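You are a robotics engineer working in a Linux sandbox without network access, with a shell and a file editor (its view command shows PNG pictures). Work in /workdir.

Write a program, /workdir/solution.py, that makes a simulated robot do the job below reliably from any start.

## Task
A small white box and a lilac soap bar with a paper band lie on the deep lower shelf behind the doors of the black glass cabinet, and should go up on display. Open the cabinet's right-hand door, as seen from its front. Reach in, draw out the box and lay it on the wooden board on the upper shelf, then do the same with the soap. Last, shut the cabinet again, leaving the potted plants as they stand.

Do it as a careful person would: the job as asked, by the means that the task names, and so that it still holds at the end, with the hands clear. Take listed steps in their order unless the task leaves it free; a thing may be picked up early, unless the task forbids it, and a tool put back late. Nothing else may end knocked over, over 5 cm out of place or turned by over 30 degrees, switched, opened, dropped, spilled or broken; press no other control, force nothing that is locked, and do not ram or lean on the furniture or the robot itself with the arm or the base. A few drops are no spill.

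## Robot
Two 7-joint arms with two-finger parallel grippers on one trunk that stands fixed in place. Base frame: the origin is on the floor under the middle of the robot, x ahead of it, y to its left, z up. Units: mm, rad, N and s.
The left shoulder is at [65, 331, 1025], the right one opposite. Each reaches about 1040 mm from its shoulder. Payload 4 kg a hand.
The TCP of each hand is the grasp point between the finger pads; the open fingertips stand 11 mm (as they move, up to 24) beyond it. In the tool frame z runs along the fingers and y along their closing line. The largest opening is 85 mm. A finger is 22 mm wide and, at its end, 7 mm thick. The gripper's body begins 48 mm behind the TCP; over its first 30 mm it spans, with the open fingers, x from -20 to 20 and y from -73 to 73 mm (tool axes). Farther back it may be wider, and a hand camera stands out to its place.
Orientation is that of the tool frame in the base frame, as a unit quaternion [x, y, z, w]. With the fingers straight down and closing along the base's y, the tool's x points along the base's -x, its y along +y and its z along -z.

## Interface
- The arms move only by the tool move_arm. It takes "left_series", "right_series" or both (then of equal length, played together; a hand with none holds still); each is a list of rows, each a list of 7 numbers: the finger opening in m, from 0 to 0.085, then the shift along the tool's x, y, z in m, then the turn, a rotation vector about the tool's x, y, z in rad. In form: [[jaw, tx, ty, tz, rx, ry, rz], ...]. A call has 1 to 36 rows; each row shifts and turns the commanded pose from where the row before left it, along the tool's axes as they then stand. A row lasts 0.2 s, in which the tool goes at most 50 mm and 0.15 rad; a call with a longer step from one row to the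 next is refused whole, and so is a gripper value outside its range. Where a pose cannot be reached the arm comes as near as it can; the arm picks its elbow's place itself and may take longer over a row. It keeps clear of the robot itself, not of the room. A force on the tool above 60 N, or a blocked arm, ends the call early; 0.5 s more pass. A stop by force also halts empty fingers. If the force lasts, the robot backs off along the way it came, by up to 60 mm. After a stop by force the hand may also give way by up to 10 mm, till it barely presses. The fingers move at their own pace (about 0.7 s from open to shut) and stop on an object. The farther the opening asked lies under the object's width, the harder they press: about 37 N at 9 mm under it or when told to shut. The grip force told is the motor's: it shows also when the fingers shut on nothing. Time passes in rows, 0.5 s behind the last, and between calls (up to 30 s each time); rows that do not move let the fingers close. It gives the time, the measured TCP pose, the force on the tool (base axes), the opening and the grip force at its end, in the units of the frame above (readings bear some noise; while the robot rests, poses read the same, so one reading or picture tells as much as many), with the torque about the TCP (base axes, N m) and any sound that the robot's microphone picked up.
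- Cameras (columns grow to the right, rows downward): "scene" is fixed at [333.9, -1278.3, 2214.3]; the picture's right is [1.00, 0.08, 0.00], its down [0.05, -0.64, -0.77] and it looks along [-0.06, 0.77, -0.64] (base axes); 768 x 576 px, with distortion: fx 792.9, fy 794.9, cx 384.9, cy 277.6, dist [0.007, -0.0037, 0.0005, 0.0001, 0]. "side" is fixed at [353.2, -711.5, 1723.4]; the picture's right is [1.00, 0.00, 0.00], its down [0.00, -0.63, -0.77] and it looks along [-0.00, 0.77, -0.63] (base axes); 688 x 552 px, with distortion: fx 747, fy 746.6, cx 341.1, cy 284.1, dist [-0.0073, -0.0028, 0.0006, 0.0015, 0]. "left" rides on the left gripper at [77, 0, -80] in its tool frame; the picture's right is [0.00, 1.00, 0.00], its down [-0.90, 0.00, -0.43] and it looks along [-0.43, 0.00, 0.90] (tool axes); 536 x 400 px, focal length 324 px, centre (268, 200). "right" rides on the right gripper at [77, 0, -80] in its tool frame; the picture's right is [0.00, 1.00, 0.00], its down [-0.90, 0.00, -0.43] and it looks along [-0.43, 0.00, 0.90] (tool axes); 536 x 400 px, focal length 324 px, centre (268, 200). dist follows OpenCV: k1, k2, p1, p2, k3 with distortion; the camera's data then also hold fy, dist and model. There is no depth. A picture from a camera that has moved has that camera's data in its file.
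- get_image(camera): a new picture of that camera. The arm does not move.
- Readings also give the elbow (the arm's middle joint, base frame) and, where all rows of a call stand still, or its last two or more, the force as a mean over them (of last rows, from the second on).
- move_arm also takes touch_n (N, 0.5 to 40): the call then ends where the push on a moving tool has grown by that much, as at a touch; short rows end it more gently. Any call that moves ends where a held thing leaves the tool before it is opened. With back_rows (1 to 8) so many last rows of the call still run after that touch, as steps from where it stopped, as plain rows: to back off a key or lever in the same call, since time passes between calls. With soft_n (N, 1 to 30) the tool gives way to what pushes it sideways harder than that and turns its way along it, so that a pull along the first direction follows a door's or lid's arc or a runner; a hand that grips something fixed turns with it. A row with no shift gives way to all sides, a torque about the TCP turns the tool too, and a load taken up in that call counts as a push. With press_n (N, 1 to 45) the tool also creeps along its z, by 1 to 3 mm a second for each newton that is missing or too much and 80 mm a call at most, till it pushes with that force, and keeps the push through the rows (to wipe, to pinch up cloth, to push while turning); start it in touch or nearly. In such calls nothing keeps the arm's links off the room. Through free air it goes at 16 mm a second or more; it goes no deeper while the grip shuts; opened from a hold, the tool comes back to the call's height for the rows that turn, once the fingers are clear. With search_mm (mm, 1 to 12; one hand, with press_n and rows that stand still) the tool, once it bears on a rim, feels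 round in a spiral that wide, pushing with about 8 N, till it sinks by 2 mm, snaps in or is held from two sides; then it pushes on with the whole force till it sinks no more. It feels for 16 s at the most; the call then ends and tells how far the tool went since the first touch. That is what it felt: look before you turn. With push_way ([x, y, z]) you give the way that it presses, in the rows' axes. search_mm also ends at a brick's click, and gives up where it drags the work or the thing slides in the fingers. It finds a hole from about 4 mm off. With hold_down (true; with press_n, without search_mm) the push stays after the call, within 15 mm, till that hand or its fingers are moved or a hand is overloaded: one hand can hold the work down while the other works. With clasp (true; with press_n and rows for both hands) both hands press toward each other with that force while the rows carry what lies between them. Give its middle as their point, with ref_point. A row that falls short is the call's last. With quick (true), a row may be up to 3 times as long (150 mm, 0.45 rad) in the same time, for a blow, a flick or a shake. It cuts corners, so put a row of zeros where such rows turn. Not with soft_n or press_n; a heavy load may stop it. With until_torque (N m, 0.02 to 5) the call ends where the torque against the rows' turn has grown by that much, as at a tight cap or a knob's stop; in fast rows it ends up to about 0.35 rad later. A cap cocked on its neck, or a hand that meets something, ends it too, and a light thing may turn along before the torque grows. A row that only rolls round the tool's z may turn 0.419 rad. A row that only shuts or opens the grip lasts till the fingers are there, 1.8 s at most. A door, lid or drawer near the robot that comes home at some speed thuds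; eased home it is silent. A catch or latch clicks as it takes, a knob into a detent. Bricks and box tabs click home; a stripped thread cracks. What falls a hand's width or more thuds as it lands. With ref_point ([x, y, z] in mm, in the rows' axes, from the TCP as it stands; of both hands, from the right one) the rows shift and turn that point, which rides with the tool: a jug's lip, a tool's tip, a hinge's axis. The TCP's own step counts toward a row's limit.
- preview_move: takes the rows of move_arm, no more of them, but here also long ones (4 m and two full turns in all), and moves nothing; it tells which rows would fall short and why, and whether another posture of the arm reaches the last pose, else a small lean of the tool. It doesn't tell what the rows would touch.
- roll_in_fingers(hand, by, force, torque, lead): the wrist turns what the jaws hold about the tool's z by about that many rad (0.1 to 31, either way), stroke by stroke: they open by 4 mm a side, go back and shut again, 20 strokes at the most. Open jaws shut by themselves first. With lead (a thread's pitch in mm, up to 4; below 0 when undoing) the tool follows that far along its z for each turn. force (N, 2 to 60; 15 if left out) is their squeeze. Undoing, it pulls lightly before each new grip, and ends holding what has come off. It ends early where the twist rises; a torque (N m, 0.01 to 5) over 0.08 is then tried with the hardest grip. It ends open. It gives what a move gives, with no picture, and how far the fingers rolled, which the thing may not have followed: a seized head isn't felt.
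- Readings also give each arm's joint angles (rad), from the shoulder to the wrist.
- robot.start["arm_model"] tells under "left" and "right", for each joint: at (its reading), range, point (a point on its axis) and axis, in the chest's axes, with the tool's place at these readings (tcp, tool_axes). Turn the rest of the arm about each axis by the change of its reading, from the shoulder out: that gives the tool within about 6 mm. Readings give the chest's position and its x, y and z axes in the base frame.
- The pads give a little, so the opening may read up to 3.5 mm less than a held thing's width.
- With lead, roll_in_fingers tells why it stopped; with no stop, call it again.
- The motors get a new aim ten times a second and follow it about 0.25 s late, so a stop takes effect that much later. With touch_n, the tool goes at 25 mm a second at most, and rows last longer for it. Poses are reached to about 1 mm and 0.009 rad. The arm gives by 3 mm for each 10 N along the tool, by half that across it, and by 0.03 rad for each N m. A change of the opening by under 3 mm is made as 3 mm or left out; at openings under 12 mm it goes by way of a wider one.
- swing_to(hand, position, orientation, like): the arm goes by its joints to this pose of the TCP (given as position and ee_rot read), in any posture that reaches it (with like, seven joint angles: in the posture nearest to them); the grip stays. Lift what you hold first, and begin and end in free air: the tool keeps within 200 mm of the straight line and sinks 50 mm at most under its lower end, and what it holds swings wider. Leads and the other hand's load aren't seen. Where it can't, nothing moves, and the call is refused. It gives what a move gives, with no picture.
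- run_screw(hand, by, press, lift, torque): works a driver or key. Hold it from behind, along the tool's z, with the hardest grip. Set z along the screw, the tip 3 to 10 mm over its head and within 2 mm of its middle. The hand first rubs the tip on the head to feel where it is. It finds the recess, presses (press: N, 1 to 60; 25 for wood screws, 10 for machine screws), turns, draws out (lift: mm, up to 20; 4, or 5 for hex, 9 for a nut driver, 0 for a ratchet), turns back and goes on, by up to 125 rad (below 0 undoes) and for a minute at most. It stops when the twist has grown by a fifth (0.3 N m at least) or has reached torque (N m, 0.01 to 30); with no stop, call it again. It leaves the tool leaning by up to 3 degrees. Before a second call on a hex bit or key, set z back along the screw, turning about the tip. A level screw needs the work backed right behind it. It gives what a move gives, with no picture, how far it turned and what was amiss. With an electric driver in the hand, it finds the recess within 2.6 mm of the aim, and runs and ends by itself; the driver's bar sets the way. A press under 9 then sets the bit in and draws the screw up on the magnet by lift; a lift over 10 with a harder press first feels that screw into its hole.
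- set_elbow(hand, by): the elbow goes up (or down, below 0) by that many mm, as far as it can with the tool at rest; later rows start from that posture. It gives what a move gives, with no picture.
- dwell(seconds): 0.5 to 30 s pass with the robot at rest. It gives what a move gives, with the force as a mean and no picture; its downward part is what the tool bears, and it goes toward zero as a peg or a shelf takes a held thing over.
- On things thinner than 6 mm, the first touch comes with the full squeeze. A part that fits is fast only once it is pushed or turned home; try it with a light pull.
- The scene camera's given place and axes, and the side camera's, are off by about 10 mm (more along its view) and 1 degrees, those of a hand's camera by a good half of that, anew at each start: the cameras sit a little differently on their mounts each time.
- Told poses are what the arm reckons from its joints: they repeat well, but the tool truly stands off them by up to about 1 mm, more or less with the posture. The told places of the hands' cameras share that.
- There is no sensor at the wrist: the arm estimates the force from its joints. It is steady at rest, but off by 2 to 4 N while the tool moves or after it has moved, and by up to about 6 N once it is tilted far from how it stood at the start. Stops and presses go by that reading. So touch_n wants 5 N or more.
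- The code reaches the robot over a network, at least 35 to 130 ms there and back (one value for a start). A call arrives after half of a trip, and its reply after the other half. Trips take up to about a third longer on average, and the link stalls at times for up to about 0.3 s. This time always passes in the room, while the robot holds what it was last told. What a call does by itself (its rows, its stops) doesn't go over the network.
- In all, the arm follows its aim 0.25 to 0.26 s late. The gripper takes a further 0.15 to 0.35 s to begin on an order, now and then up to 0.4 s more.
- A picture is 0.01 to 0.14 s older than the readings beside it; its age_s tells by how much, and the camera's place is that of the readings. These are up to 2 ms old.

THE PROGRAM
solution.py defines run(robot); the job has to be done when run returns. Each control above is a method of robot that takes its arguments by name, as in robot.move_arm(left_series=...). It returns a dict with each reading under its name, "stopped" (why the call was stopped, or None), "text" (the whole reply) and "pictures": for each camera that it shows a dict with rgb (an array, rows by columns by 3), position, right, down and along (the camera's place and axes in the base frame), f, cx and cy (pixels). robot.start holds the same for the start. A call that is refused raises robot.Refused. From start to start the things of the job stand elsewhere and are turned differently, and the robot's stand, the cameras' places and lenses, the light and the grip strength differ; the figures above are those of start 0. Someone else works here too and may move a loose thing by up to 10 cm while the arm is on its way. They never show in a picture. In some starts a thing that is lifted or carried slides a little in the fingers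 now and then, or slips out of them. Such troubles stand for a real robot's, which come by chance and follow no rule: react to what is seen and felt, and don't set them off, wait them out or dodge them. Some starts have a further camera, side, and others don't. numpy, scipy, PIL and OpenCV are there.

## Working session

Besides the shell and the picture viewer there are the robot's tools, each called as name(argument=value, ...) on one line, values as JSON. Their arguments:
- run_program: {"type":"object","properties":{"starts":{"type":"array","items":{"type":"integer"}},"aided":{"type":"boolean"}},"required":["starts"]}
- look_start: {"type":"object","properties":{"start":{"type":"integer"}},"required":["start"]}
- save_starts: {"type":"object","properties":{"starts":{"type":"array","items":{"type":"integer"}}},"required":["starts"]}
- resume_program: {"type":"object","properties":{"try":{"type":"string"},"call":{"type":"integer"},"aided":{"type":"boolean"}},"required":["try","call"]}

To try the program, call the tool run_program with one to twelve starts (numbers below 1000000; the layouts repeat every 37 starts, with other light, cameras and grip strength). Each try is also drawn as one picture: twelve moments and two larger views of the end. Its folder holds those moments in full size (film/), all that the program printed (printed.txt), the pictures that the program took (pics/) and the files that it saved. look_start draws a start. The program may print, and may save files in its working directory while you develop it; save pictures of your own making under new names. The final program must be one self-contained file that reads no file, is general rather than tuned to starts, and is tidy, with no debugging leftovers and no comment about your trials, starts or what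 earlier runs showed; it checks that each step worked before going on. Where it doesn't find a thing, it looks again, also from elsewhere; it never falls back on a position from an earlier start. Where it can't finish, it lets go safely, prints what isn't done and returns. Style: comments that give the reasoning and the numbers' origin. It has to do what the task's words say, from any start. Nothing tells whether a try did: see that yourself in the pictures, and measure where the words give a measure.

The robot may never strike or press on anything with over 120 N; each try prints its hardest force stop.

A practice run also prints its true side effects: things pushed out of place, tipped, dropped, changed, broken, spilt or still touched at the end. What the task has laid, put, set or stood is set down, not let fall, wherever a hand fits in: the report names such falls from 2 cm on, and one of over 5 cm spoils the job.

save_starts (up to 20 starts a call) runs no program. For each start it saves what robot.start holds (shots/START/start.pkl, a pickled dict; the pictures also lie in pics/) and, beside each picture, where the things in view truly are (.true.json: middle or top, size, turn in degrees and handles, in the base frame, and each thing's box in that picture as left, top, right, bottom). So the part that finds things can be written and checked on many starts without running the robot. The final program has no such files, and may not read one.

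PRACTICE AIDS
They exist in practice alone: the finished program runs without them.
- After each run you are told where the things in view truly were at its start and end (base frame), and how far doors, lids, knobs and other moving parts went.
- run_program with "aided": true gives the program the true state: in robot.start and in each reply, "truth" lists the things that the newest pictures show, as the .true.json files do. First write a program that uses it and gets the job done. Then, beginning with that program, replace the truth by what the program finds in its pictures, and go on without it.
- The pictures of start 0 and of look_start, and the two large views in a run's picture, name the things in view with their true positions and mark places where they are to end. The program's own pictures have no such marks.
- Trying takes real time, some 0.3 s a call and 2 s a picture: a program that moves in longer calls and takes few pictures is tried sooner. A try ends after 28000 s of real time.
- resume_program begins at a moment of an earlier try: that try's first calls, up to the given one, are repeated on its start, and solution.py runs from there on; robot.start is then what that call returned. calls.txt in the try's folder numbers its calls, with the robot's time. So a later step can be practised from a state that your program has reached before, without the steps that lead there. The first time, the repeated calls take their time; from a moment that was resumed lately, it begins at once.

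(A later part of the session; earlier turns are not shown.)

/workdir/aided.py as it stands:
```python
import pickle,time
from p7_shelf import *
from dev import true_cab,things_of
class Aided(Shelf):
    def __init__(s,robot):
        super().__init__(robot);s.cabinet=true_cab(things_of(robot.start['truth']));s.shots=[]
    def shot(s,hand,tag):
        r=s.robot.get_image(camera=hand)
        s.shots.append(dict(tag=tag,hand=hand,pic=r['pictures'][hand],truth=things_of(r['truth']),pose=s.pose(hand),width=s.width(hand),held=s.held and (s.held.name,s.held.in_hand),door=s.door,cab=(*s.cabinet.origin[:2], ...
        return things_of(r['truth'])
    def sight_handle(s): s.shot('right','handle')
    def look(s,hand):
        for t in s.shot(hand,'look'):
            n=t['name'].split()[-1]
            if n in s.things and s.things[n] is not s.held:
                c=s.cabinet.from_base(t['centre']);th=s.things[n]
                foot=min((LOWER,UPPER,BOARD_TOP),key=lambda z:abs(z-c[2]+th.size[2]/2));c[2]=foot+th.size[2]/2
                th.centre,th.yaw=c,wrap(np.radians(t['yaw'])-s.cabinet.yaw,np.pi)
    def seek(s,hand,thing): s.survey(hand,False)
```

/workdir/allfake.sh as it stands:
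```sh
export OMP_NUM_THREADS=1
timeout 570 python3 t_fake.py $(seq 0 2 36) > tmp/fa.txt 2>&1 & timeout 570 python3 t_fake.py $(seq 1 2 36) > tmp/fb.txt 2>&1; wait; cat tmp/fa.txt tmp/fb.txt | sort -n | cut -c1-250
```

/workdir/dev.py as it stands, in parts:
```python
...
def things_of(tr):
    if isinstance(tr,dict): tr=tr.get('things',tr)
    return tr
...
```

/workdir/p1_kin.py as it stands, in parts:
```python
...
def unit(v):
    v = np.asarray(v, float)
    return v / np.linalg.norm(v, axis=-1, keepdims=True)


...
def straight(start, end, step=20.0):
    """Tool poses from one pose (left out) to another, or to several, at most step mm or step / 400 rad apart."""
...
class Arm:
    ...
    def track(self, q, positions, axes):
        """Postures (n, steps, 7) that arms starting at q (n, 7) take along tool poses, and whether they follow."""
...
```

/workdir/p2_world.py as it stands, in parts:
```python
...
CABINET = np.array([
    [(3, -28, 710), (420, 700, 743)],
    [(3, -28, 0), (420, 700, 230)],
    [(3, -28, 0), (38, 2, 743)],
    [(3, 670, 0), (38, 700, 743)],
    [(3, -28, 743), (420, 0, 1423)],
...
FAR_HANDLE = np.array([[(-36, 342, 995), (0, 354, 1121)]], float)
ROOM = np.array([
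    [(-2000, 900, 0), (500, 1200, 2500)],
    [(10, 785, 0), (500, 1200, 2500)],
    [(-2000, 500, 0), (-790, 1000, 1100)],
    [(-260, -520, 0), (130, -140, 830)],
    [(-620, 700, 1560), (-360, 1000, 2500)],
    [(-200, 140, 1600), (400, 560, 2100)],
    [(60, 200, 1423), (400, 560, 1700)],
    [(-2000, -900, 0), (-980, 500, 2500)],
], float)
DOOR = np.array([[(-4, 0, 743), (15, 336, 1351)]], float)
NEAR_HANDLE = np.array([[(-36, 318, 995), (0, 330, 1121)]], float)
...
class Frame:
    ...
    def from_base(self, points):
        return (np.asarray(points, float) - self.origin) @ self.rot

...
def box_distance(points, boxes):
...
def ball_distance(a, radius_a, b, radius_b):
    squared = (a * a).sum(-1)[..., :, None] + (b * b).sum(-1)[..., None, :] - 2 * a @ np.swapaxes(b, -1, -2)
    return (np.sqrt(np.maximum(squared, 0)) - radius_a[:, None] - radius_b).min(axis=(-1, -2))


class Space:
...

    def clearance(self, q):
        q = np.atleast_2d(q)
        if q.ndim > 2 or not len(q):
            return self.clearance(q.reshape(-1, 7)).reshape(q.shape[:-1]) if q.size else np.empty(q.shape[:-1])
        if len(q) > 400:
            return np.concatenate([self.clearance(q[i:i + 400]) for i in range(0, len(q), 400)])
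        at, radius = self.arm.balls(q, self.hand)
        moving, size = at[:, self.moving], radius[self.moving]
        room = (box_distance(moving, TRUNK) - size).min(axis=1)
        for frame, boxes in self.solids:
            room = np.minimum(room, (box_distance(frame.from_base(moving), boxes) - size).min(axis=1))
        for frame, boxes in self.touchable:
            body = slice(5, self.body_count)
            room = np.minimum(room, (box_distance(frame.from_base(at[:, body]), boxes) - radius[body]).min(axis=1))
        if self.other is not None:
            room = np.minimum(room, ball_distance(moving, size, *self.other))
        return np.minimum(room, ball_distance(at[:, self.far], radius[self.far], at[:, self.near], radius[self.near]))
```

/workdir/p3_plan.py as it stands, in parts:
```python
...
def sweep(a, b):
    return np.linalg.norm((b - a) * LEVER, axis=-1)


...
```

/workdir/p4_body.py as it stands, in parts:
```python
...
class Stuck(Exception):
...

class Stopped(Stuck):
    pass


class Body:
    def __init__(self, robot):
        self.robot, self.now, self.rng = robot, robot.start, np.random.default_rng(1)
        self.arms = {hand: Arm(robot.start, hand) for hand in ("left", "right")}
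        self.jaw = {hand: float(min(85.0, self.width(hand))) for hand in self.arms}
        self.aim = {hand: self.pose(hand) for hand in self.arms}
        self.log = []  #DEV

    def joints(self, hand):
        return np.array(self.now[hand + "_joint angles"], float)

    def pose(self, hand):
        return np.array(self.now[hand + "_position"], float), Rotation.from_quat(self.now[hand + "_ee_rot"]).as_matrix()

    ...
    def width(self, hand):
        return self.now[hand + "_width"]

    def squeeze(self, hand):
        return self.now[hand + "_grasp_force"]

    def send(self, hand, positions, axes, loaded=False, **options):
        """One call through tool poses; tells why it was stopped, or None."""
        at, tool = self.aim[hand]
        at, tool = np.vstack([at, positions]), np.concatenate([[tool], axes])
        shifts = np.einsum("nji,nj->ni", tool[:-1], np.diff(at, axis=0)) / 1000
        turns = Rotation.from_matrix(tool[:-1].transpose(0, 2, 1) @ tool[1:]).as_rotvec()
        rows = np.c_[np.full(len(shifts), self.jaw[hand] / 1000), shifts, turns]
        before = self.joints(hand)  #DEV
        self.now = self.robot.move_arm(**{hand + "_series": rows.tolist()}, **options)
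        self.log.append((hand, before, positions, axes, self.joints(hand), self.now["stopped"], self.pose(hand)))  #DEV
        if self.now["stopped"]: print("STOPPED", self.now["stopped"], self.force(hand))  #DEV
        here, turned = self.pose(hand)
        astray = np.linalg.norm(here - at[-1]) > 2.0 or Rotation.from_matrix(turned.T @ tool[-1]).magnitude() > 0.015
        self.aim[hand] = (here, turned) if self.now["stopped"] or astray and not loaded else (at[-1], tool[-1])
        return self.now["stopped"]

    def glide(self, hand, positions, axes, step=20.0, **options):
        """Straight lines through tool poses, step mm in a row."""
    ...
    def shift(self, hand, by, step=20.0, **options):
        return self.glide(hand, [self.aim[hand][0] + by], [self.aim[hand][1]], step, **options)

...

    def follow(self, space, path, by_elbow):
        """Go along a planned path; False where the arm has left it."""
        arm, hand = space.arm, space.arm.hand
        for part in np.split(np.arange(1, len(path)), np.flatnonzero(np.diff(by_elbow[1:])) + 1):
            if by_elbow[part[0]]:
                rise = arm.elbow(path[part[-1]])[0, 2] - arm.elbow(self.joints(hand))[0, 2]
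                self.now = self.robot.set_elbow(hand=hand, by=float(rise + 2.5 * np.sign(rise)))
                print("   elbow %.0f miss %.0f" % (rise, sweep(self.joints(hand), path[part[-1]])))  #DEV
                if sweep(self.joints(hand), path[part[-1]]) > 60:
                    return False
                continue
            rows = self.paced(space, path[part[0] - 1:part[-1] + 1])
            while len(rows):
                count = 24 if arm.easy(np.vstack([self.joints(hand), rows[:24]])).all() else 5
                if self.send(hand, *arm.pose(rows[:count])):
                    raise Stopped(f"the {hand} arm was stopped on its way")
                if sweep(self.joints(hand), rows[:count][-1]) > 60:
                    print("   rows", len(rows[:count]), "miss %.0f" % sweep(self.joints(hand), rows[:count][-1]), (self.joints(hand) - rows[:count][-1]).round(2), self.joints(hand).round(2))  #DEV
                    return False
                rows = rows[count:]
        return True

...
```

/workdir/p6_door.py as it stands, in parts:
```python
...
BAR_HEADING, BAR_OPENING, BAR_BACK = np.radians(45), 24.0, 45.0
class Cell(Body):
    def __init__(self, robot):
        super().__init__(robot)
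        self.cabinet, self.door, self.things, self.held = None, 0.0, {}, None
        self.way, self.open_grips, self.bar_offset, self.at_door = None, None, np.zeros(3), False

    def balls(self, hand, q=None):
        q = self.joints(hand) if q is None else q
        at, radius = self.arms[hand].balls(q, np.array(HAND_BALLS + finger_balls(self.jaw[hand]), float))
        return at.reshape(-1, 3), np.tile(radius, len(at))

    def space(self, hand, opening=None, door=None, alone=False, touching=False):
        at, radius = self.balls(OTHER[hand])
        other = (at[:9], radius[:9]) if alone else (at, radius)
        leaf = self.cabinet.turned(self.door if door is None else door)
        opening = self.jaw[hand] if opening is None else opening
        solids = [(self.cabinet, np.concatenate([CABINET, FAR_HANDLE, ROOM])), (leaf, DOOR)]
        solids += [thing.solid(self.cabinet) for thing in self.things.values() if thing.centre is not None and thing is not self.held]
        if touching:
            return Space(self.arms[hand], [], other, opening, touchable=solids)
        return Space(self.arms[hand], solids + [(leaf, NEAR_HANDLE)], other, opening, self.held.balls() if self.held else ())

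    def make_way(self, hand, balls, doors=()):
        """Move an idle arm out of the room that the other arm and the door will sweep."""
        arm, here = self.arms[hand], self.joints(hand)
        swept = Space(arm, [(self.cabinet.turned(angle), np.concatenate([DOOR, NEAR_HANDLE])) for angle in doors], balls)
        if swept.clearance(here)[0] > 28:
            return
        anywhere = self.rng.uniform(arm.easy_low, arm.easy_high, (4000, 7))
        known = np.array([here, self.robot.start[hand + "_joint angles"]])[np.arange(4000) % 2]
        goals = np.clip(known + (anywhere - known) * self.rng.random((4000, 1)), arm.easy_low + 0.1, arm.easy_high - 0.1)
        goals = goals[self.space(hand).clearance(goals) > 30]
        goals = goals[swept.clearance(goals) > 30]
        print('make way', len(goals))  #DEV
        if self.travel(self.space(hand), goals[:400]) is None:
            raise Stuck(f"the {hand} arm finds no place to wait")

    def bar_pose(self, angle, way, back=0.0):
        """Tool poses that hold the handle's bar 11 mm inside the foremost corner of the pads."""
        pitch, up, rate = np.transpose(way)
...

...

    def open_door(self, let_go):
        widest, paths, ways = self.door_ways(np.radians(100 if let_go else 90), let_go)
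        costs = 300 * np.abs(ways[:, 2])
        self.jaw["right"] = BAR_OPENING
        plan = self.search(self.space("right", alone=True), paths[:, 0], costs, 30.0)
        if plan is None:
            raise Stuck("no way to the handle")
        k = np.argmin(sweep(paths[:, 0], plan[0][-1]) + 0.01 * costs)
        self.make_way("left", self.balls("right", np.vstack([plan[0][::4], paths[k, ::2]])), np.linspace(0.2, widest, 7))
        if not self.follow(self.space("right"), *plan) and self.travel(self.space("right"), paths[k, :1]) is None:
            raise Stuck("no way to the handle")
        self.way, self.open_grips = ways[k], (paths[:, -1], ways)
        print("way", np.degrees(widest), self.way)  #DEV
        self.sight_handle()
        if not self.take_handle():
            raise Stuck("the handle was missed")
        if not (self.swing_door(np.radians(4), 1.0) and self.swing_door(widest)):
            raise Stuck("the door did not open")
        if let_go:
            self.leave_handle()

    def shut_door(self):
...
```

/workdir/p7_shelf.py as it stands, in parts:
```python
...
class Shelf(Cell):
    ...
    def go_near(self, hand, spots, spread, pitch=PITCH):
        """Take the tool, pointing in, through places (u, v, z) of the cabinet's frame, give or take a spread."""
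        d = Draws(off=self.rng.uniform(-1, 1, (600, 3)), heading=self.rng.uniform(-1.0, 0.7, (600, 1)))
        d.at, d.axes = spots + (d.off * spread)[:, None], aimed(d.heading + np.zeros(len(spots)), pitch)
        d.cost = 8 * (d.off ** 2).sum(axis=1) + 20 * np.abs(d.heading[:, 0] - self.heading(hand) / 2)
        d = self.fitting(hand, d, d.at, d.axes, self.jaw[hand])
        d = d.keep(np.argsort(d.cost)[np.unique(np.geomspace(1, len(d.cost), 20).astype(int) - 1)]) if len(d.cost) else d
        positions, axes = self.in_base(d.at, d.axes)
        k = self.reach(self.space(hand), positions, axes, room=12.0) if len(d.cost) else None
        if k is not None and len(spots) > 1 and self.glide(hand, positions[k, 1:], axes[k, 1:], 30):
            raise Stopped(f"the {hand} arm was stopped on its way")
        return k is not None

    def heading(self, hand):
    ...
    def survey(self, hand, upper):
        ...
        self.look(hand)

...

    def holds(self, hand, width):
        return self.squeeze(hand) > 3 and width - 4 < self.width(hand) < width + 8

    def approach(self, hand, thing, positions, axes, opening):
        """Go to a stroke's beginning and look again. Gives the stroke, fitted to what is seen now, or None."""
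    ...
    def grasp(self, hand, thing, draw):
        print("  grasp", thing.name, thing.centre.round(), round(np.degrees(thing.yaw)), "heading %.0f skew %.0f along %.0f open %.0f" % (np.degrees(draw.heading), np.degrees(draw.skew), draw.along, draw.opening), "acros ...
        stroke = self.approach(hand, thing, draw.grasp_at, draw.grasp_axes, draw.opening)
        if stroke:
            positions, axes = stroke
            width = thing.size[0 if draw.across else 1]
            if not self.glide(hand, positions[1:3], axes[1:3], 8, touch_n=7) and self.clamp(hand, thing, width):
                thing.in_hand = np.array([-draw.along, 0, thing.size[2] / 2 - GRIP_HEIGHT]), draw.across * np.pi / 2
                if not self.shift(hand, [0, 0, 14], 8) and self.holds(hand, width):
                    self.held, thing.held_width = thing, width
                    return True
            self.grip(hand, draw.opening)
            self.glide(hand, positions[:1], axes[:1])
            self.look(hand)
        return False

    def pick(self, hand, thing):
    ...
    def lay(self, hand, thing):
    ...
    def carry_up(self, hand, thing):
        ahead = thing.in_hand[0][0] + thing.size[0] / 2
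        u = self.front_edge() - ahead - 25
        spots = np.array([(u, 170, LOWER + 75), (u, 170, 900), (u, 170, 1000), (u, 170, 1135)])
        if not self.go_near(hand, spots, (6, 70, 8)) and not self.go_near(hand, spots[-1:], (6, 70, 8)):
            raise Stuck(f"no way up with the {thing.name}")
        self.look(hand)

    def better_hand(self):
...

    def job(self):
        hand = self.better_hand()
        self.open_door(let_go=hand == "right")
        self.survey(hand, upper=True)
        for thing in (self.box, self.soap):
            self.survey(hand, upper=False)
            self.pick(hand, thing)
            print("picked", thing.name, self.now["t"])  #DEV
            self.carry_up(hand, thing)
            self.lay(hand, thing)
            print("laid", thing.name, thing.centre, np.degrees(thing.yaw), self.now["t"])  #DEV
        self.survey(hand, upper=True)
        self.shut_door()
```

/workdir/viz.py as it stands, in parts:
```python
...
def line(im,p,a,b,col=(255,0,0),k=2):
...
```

```bash
cd /workdir && export OMP_NUM_THREADS=1 && python3 - <<'E'
s=open('p2_world.py').read()
s=s.replace("""    [(-200, 140, 1600), (400, 560, 2100)],
    [(60, 200, 1423), (400, 560, 1700)],
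""","").replace("DOOR = np.array","""MONSTERA = np.array([
    [(-400, 100, 1690), (400, 700, 2200)],
    [(-170, 210, 1490), (60, 390, 1690)],
    [(0, 100, 1423), (400, 560, 1690)],
], float)
DOOR = np.array""",1)
s=s.replace("""    def clearance(self, q):
        q = np.atleast_2d(q)""","""    def bar_way(self, q, ahead):
        \"\"\"Something unknown has stopped the arm at q on its way to ahead: fence off all that lies just before it.\"\"\"
        (at, next_at), radius = self.arm.balls(np.array([q, ahead]), self.hand)
        fence = at + unit(next_at - at + 1e-9) * (radius[:, None] + 4)
        outside = np.all(np.linalg.norm(fence[:, None] - at, axis=2) > radius, axis=1)
        fence = fence[outside & (np.linalg.norm(next_at - at, axis=1) > 2)]
        self.other = np.vstack([self.other[0], fence]), np.r_[self.other[1], np.zeros(len(fence))]

    def clearance(self, q):
        q = np.atleast_2d(q)""")
s=s.replace("""        if self.other is not None:
            room = np.minimum(room, ball_distance(moving, size, *self.other))
""","""        room = np.minimum(room, ball_distance(moving, size, *self.other))
""")
open('p2_world.py','w').write(s)

s=open('p4_body.py').read()
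s=s.replace("""class Stopped(Stuck):
    pass
""","""class Dropped(Exception):
    pass
""")
s=s.replace("""                if self.send(hand, *arm.pose(rows[:count])):
                    raise Stopped(f"the {hand} arm was stopped on its way")
""","""                line = np.vstack([self.joints(hand), rows[:count]])
                if self.send(hand, *arm.pose(line[1:])):
                    self.back_off(space, line)
                    return False
""")
s=s.replace("""    def follow(self, space""","""    def back_off(self, space, line):
        \"\"\"After a stop on a line of postures: go back by three rows, and keep later paths off the spot.\"\"\"
        arm, here = space.arm, self.joints(space.arm.hand)
        self.stops += 1
        if self.stops > 6:
            raise Stuck("the arms keep being stopped")
        row = int(np.argmin(sweep(line, here)))
        space.bar_way(here, line[min(row + 2, len(line) - 1)])
        self.send(arm.hand, *arm.pose(line[row::-1][:4]))

    def follow(self, space""")
s=s.replace("        self.log = []  #DEV","        self.held, self.stops = None, 0\n        self.log = []  #DEV")
s=s.replace("""        return self.now["stopped"]

    def glide""","""        if self.held and hand == self.held.hand and not self.holds(hand, self.held.across):
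            raise Dropped
        return self.now["stopped"]

    def holds(self, hand, width):
        return self.squeeze(hand) > 3 and width - 4 < self.width(hand) < width + 8

    def glide""")
open('p4_body.py','w').write(s)

s=open('p6_door.py').read()
s=s.replace("self.cabinet, self.door, self.things, self.held = None, 0.0, {}, None","self.cabinet, self.door, self.things = None, 0.0, {}")
s=s.replace("alone=False, touching=False):","alone=False, touching=False, overhead=MONSTERA):").replace("np.concatenate([CABINET, FAR_HANDLE, ROOM])","np.concatenate([CABINET, FAR_HANDLE, ROOM, overhead])")
s=s.replace("""    def make_way(""","""    def duck(self, hand):
        \"\"\"A wrist that starts among the monstera's low leaves goes straight down first, and back if need be.\"\"\"
        at, radius = self.balls(hand)
        near = box_distance(self.cabinet.from_base(at), MONSTERA[1:2]) - radius < 25
        if near.any():
            space, (position, axes) = self.space(hand, overhead=MONSTERA[:1]), self.aim[hand]
            depth = (at[:, 2] + radius)[near].max() - MONSTERA[1, 0, 2] + 25
            shifts = np.array([(-back, 0, -depth) for back in (0, 20, 40, 70)]) @ self.cabinet.rot.T
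            lines, follows = space.arm.track(np.tile(self.joints(hand), (4, 1)), *straight((position, axes), (position + shifts, np.array([axes] * 4))))
            rooms = np.minimum(space.clearance(lines), 30).mean(axis=1) - 100 * ~follows.all(axis=1) - np.arange(4)
            print("duck", hand, depth, rooms)  #DEV
            self.shift(hand, shifts[np.argmax(rooms)], 15)

    def make_way(""")
s=s.replace("""    def open_door(self, let_go):
""","""    def open_door(self, let_go):
        for hand in self.arms:
            self.duck(hand)
""")
open('p6_door.py','w').write(s)

s=open('p7_shelf.py').read()
s=s.replace("""    def holds(self, hand, width):
        return self.squeeze(hand) > 3 and width - 4 < self.width(hand) < width + 8

""","")
s=s.replace("self.held, thing.held_width = thing, width","self.held, thing.hand, thing.across = thing, hand, width").replace("thing.held_width","thing.across")
s=s.replace("""        if k is not None and len(spots) > 1 and self.glide(hand, positions[k, 1:], axes[k, 1:], 30):
            raise Stopped(f"the {hand} arm was stopped on its way")
        return k is not None
""","""        return k is not None and not (len(spots) > 1 and self.glide(hand, positions[k, 1:], axes[k, 1:], 30))
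""")
a=s.index("    def job(self)")
s=s[:a]+'''    def put_on_show(self, hand, thing):
        for _ in range(4):
            self.survey(hand, upper=False)
            self.pick(hand, thing)
            print("picked", thing.name, self.now["t"])  #DEV
            try:
                self.carry_up(hand, thing)
                self.lay(hand, thing)
                print("laid", thing.name, thing.centre, np.degrees(thing.yaw), self.now["t"])  #DEV
                return
            except Dropped:
                print("DROPPED at", self.cabinet.from_base(self.pose(hand)[0]), self.now["text"])  #DEV
                self.held, thing.centre = None, None
                self.look(hand)

    def job(self):
        hand = self.better_hand()
        self.open_door(let_go=hand == "right")
        self.survey(hand, upper=True)
        for thing in (self.box, self.soap):
            self.put_on_show(hand, thing)
        self.survey(hand, upper=True)
        self.shut_door()
'''
s=s.replace("""        self.go_near(hand, spots""","""        self.go_near(hand, spots""")
s=s.replace("""                if not self.shift(hand, [0, 0, 14], 8) and self.holds(hand, width):
""","""                if not self.shift(hand, [0, 0, 14], 8) and self.holds(hand, width):
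                    self.look(hand)  #DEV
""")
open('p7_shelf.py','w').write(s)

s=open('aided.py').read()
s=s.replace("    def sight_handle(s): s.shot('right','handle')\n","""    def sight_handle(s):
        s.shot('right','handle')
        if s.door==0 and not s.glide('right',*zip(s.bar_pose(0,s.way,BAR_BACK+45))):
            s.shot('right','handle_far');s.glide('right',*zip(s.bar_pose(0,s.way,BAR_BACK)))
""").replace("s.shots=[]\n","s.shots=[]\n        for h in s.arms: s.shots.append(dict(tag='start',hand=h,pic=robot.start['pictures'][h],truth=things_of(robot.start['truth']),pose=s.pose(h),width=s.width(h),held=None,door=0,cab=(*s.cabinet.origin[:2],s.cabinet.yaw),q={h:s.joints(h) for h in s.arms}))\n",1)
open('aided.py','w').write(s)
E
bash allfake.sh | head -40 | cut -c1-100; grep -h duck tmp/fake*.txt
```

```text
0 ok sim 167 calls 70 cpu 13 plan 1 dgg elbows 4 paths 8 miss 0
1 ok sim 135 calls 63 cpu 8 plan 1 dgg elbows 2 paths 6 miss 0
2 STUCK the hand finds no way into the cabinet sim 98 calls 38 cpu 52 plan 0 g elbows 3 paths 6 miss
3 ok sim 146 calls 66 cpu 15 plan 0 gg elbows 5 paths 8 miss 1
4 ok sim 172 calls 77 cpu 16 plan 1 dgg elbows 6 paths 11 miss 1
5 ok sim 161 calls 70 cpu 10 plan 1 ddgg elbows 2 paths 7 miss 0
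6 ok sim 198 calls 84 cpu 33 plan 2 dddgg elbows 6 paths 11 miss 0
7 ok sim 167 calls 69 cpu 10 plan 2 dgdg elbows 1 paths 9 miss 0
8 ok sim 182 calls 76 cpu 12 plan 2 ddgdg elbows 2 paths 9 miss 0
9 ok sim 155 calls 68 cpu 7 plan 1 dgg elbows 3 paths 8 miss 0
10 ok sim 191 calls 81 cpu 21 plan 1 gdg elbows 4 paths 10 miss 0
11 ok sim 155 calls 67 cpu 8 plan 1 ddgg elbows 0 paths 6 miss 0
12 ok sim 150 calls 70 cpu 10 plan 2 dgdg elbows 2 paths 6 miss 0
13 ok sim 198 calls 82 cpu 16 plan 4 ddgdg elbows 3 paths 10 miss 0
14 ok sim 176 calls 73 cpu 11 plan 2 dgdg elbows 2 paths 8 miss 0
15 ok sim 174 calls 73 cpu 14 plan 0 gg elbows 2 paths 8 miss 1
16 ok sim 183 calls 75 cpu 23 plan 0 gg elbows 7 paths 11 miss 0
17 ok sim 125 calls 60 cpu 7 plan 1 gdg elbows 1 paths 6 miss 0
18 ok sim 133 calls 60 cpu 7 plan 0 gg elbows 2 paths 5 miss 1
19 ok sim 155 calls 70 cpu 11 plan 2 dgdg elbows 2 paths 8 miss 1
20 ok sim 167 calls 72 cpu 10 plan 1 ddgg elbows 2 paths 10 miss 1
21 ok sim 127 calls 60 cpu 6 plan 1 dgg elbows 1 paths 6 miss 1
22 ok sim 123 calls 59 cpu 5 plan 1 gdg elbows 0 paths 6 miss 0
23 ok sim 145 calls 61 cpu 11 plan 0 gg elbows 2 paths 6 miss 0
24 ok sim 158 calls 66 cpu 9 plan 1 dgg elbows 0 paths 9 miss 0
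25 ok sim 136 calls 63 cpu 10 plan 1 dgg elbows 2 paths 5 miss 0
26 ok sim 129 calls 60 cpu 6 plan 1 dgg elbows 0 paths 5 miss 0
27 ok sim 137 calls 63 cpu 7 plan 1 dgg elbows 1 paths 6 miss 0
28 ok sim 173 calls 73 cpu 9 plan 2 dgdg elbows 1 paths 7 miss 0
29 ok sim 162 calls 71 cpu 10 plan 3 dgdg elbows 2 paths 7 miss 1
30 ok sim 169 calls 67 cpu 14 plan 0 gg elbows 3 paths 8 miss 1
31 ok sim 170 calls 76 cpu 9 plan 1 gdg elbows 2 paths 8 miss 1
32 ok sim 129 calls 60 cpu 6 plan 0 gg elbows 2 paths 5 miss 0
33 ok sim 159 calls 69 cpu 10 plan 1 dgg elbows 3 paths 7 miss 0
34 ok sim 181 calls 77 cpu 16 plan 2 ddgg elbows 3 paths 9 miss 0
35 ok sim 198 calls 83 cpu 15 plan 1 dgg elbows 6 paths 10 miss 0
36 ok sim 151 calls 64 cpu 22 plan 1 gdg elbows 1 paths 7 miss 0
duck left 103.35663896362985 [30. 29. 28. 27.]
duck left 103.27110698818478 [30. 29. 28. 27.]
duck left 104.04948471443049 [ 6.517 16.945 22.744 24.577]
duck left 103.39303474218104 [30. 29. 28. 27.]
duck left 102.7567646786963 [19.446 26.926 27.309 26.921]
duck left 103.31725377660541 [30. 29. 28. 27.]
duck left 103.32049623107673 [30. 29. 28. 27.]
duck left 137.301157631475 [30. 29. 28. 27.]
duck left 135.1147174250923 [30. 29. 28. 27.]
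duck left 17.13601897628564 [12.711 20.087 24.837 25.997]
duck left 13.52289434766817 [12.103 19.248 22.027 20.175]
duck left 103.55086456795812 [-0.271 10.157 18.623 22.598]
duck left 102.8079051804607 [-19.199  -8.77    1.658  13.172]
duck left 103.10337449586109 [30. 29. 28. 27.]
duck left 136.1052653936988 [30. 29. 28. 27.]
duck left 103.73120259254142 [30. 29. 28. 27.]
duck left 103.83180132614916 [30. 29. 28. 27.]
duck left 103.0669727578304 [30. 29. 28. 27.]
duck left 103.45428510137708 [30. 29. 28. 27.]
duck left 103.42699800551122 [30. 29. 28. 27.]
```

```bash
cd /workdir && ls && wc -l *.py && cat p1_kin.py
```

```text
__pycache__
aided.py
allfake.sh
dev.py
exp.py
fake.py
feas.py
feas2.py
fitpol.py
fitpol2.py
kin.py
kin0.py
lay.py
log.pkl
mont.py
ortho.py
p1_kin.py
p2_world.py
p3_plan.py
p4_body.py
p6_door.py
p7_shelf.py
pics
runs
shots
solution.py
start0
t_door.py
t_fake.py
t_map.py
t_plan.py
tab.py
tab.txt
tmp
v1.py
v2.py
v3.py
v4.py
viz.py
   23 aided.py
   42 dev.py
   25 exp.py
   74 fake.py
   31 feas.py
   18 feas2.py
   11 fitpol.py
    9 fitpol2.py
   34 kin.py
   19 kin0.py
   15 lay.py
   15 mont.py
   21 ortho.py
  201 p1_kin.py
  126 p2_world.py
  119 p3_plan.py
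  172 p4_body.py
  170 p6_door.py
  353 p7_shelf.py
    7 solution.py
   40 t_door.py
   10 t_fake.py
   18 t_map.py
   21 t_plan.py
   11 tab.py
   11 v1.py
   17 v2.py
   16 v3.py
    7 v4.py
   39 viz.py
 1675 total
import numpy as np
from scipy.spatial.transform import Rotation


def unit(v):
    v = np.asarray(v, float)
    return v / np.linalg.norm(v, axis=-1, keepdims=True)


def turn(rotvec):
    return Rotation.from_rotvec(rotvec).as_matrix()


def about_z(angle):
    c, s = np.cos(angle), np.sin(angle)
    return np.array([[c, -s, 0.0], [s, c, 0.0], [0.0, 0.0, 1.0]])


def tool_axes(z, x):
    """Tool frame (columns x, y, z) with the fingers along z and the camera toward x."""
    z = unit(z)
    x = unit(np.asarray(x, float) - z * np.dot(x, z))
    return np.stack([x, np.cross(z, x), z], axis=1)


def aimed(heading, pitch, up=1.0):
    """Tool frames with a level closing line; the camera rides above (up = 1) or below (up = -1) the fingers."""
    heading, pitch, up = np.broadcast_arrays(heading, pitch, up)
    z = np.stack([np.cos(heading) * np.cos(pitch), np.sin(heading) * np.cos(pitch), -np.sin(pitch)], axis=-1)
    y = np.stack([np.sin(heading), -np.cos(heading), 0.0 * heading], axis=-1) * up[..., None]
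    return np.stack([np.cross(y, z), y, z], axis=-1)


def level(heading):
    return np.stack([np.cos(heading), np.sin(heading), 0.0 * heading], axis=-1)


def straight(start, end, step=20.0):
    """Tool poses from one pose (left out) to another, or to several, at most step mm or step / 400 rad apart."""
    rotvec = Rotation.from_matrix(start[1].T @ end[1]).as_rotvec()
    count = int(max(np.linalg.norm(end[0] - start[0], axis=-1).max(), 400 * np.linalg.norm(rotvec, axis=-1).max()) / step) + 1
    share = np.arange(1, count + 1)[:, None] / count
    turns = share * rotvec[..., None, :]
    return start[0] + share * (end[0] - start[0])[..., None, :], start[1] @ turn(turns.reshape(-1, 3)).reshape(turns.shape + (3,))


def wrap(angle, period=2 * np.pi):
    return (angle + period / 2) % period - period / 2


HAND_BALLS = [(0, 0, -128, 42), (0, 0, -100, 41), (0, 18, -72, 28), (0, -18, -72, 28),
              (77, 0, -80, 24), (52, 0, -100, 14), (-45, 0, -95, 26), (-45, 0, -115, 22),
              (55, 22, -162, 22), (55, -22, -162, 22), (72, 28, -162, 18), (72, -28, -162, 18), (72, 0, -162, 18)]
WRIST_BALLS = [(0, 0, -169, 42), (0, 0, -203, 41), (0, 0, -237, 43), (0, 0, -271, 45), (0, 0, -309.5, 54)]


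def tip_reach(opening):
    return 11 + 13 * np.sqrt(np.maximum(0.0, 1 - (opening / 85) ** 2))


def finger_points(opening):
    """Points (..., n, 3) on the edges of the last 40 mm of both fingers, in the tool frame."""
    x, side, outer, back = (a.ravel() for a in np.meshgrid([-11, 11], [-1, 1], [0, 1], np.arange(0, 41, 5.0)))
    opening = np.asarray(opening, float)[..., None]
    y = side * (opening / 2 + outer * (7 + 0.3 * np.maximum(back - 6, 0)))
    return np.stack([x + 0 * y, y, tip_reach(opening) - back], axis=-1)


def finger_balls(opening):
    half, reach = opening / 2, tip_reach(opening)
    balls = []
    for side in (-1, 1):
        for x in (-6, 6):
            balls.append((x, side * (half + 3.5), reach - 5, 6))
            balls.append((x, side * (half + 3.5), reach - 16, 7))
        balls.append((0, side * (half + 9), reach - 32, 15))
        balls.append((0, side * (half + 14), reach - 52, 20))
        balls.append((0, side * (half * 0.5 + 32), -66, 22))
    return balls


class Arm:
    def __init__(self, start, hand):
        model = start["arm_model"][hand]
        points, axes = np.array(model["point"], float), unit(model["axis"])
        tcp, tool = np.array(model["tcp"], float), np.array(model["tool_axes"], float).T
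        for i in range(7):
            back = turn(-axes[i] * model["at"][i])
            points[i + 1:] = (points[i + 1:] - points[i]) @ back.T + points[i]
            axes[i + 1:] = axes[i + 1:] @ back.T
            tcp, tool = back @ (tcp - points[i]) + points[i], back @ tool
        chest = np.array(start["chest position"], float)
        self.hand, self.points, self.axes = hand, points + chest, axes
        self.tcp, self.tool = tcp + chest, Rotation.from_matrix(tool).as_matrix()
        self.low, self.high = (np.array(model["range"]) + [0.05, -0.05]).T
        self.easy_low, self.easy_high = self.low + 0.22, self.high - 0.22
        self.skew = np.array([np.cross(np.eye(3), a) for a in axes])
        self.shoulder = np.r_[self.points[0, :2], self.points[1, 2]]
        self.wrist_back = np.linalg.norm(self.tcp - self.points[5])
        p, side = self.points, np.array([0.0, 1.0, 0.0])
        up = np.array([0.0, 0.0, 1.0])
        balls = [(0, p[0] - up * d, 52) for d in (120, 70, 20)]
        balls += [(1, p[0] + up * d, 50) for d in (30, 80)]
        for link, joint, radius, half in ((2, 1, 50, 18), (3, 3, 50, 18), (5, 5, 40, 16)):
            balls += [(link, p[joint] + side * s * half, radius) for s in (-1, 1)]
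        balls += [(3, p[2] + up * d, 52) for d in (-155, -105, -55, 0, 55, 105, 155)]
        balls += [(4, p[4] + up * d, r) for d, r in ((-155, 52), (-110, 50), (-70, 46), (-35, 42), (0, 40), (35, 42), (68, 44))]
        balls += [(6, p[5] + up * d, r) for d, r in ((38, 45), (72, 43), (106, 41), (140, 42))]
        self.ball_link = np.array([b[0] for b in balls])
        self.ball_at = np.array([b[1] for b in balls])
        self.ball_radius = np.array([b[2] for b in balls], float)

    def links(self, q):
        """Turn and shift of the links 0..7 against the stretched arm, for joint angles q (n, 7)."""
        q = np.atleast_2d(q)
        rot, shift = np.empty((len(q), 8, 3, 3)), np.empty((len(q), 8, 3))
        rot[:, 0], shift[:, 0] = np.eye(3), 0.0
        sin, cos = np.sin(q)[:, :, None, None], np.cos(q)[:, :, None, None]
        steps = np.eye(3) + sin * self.skew + (1 - cos) * (self.skew @ self.skew)
        for i in range(7):
            rot[:, i + 1] = rot[:, i] @ steps[:, i]
            shift[:, i + 1] = shift[:, i] + (rot[:, i] - rot[:, i + 1]) @ self.points[i]
        return rot, shift

    def pose(self, q):
        rot, shift = self.links(q)
        position, axes = rot[:, 7] @ self.tcp + shift[:, 7], rot[:, 7] @ self.tool
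        return (position, axes) if np.ndim(q) > 1 else (position[0], axes[0])

    def jacobian(self, q):
        rot, shift = self.links(q)
        position, tool = rot[:, 7] @ self.tcp + shift[:, 7], rot[:, 7] @ self.tool
        axes = np.einsum("nkij,kj->nki", rot[:, :7], self.axes)
        points = np.einsum("nkij,kj->nki", rot[:, :7], self.points) + shift[:, :7]
        rows = np.concatenate([np.cross(axes, position[:, None] - points), 300 * axes], axis=2)
        return position, tool, rows.transpose(0, 2, 1)

    def easy(self, q):
        return np.all((q > self.easy_low) & (q < self.easy_high), axis=-1)

    def elbow(self, q):
        rot, shift = self.links(q)
        return rot[:, 3] @ self.points[3] + shift[:, 3]

    def refine(self, q, position, axes, rounds=5):
        q = np.array(np.atleast_2d(q), float)
        for i in range(rounds + 1):
            at, tool, jac = self.jacobian(q)
            miss = np.concatenate([position - at, 150 * np.cross(tool, np.broadcast_to(axes, tool.shape), axis=1).sum(axis=2)], axis=1)
            if i == rounds or np.abs(miss).max() < 0.1:
                break
            step = jac.transpose(0, 2, 1) @ np.linalg.solve(jac @ jac.transpose(0, 2, 1) + 9 * np.eye(6), miss[:, :, None])
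            q += np.clip(step[:, :, 0], -0.3, 0.3)
        good = (np.linalg.norm(miss, axis=1) < 0.5) & (np.einsum("nij,nij->n", tool, np.broadcast_to(axes, tool.shape)) > 2.9)
        return q, good & np.all((q >= self.low) & (q <= self.high), axis=1)

    def track(self, q, positions, axes):
        """Postures (n, steps, 7) that arms starting at q (n, 7) take along tool poses, and whether they follow."""
        path, follows = [], []
        for k in range(positions.shape[-2]):
            q, good = self.refine(q, positions[..., k, :], axes[..., k, :, :], 3)
            path.append(q)
            follows.append(good)
        return np.stack(path, axis=1), np.stack(follows, axis=1)

    def postures(self, position, axes, count=36):
        """All postures (n, 7) for a tool pose: the elbow goes round the shoulder-wrist line in count steps."""
        upper, fore = self.points[3, 2] - self.points[1, 2], self.points[5, 2] - self.points[3, 2]
        line = position - axes[:, 2] * self.wrist_back - self.shoulder
        span = np.linalg.norm(line)
        bend = (span ** 2 - upper ** 2 - fore ** 2) / (2 * upper * fore)
        if not np.cos(self.high[3]) < bend < np.cos(0.2):
            return np.empty((0, 7))
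        bend, line = np.arccos(bend), line / span
        lean = np.arctan2(fore * np.sin(bend), upper + fore * np.cos(bend))
        ring = tool_axes(line, [0.01, 0.0, 1.0])
        swivel = np.arange(count)[:, None] * 2 * np.pi / count
        out = np.cos(swivel) * ring[:, 0] + np.sin(swivel) * ring[:, 1]
        z = np.cos(lean) * line + np.sin(lean) * out
        x = np.sin(lean) * line - np.cos(lean) * out
        upper_rot = np.stack([x, np.cross(z, x), z], axis=2)
        wrist_rot = (upper_rot @ turn([0, bend, 0])).transpose(0, 2, 1) @ axes @ self.tool.T

        def euler(m, flip):
            return np.stack([np.arctan2(flip * m[:, 1, 2], flip * m[:, 0, 2]), flip * np.arccos(np.clip(m[:, 2, 2], -1, 1)),
                             np.arctan2(flip * m[:, 2, 1], -flip * m[:, 2, 0])], axis=1)

        q = np.concatenate([np.c_[euler(upper_rot, a), np.full(count, bend), euler(wrist_rot, b)]
                            for a in (1, -1) for b in (1, -1)]) * np.sign(self.axes.sum(axis=1))
        q = q[np.all((q > self.low - 0.05) & (q < self.high + 0.05), axis=1)]
        if not len(q):
            return q
        q, good = self.refine(q, position, axes)
        return q[good]

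    def balls(self, q, hand_balls):
        rot, shift = self.links(q)
        arm = np.einsum("nkij,kj->nki", rot[:, self.ball_link], self.ball_at) + shift[:, self.ball_link]
        local = hand_balls[:, :3] @ self.tool.T + self.tcp
        hand = local @ rot[:, 7].transpose(0, 2, 1) + shift[:, 7, None]
        return np.concatenate([arm, hand], axis=1), np.r_[self.ball_radius, hand_balls[:, 3]]
```

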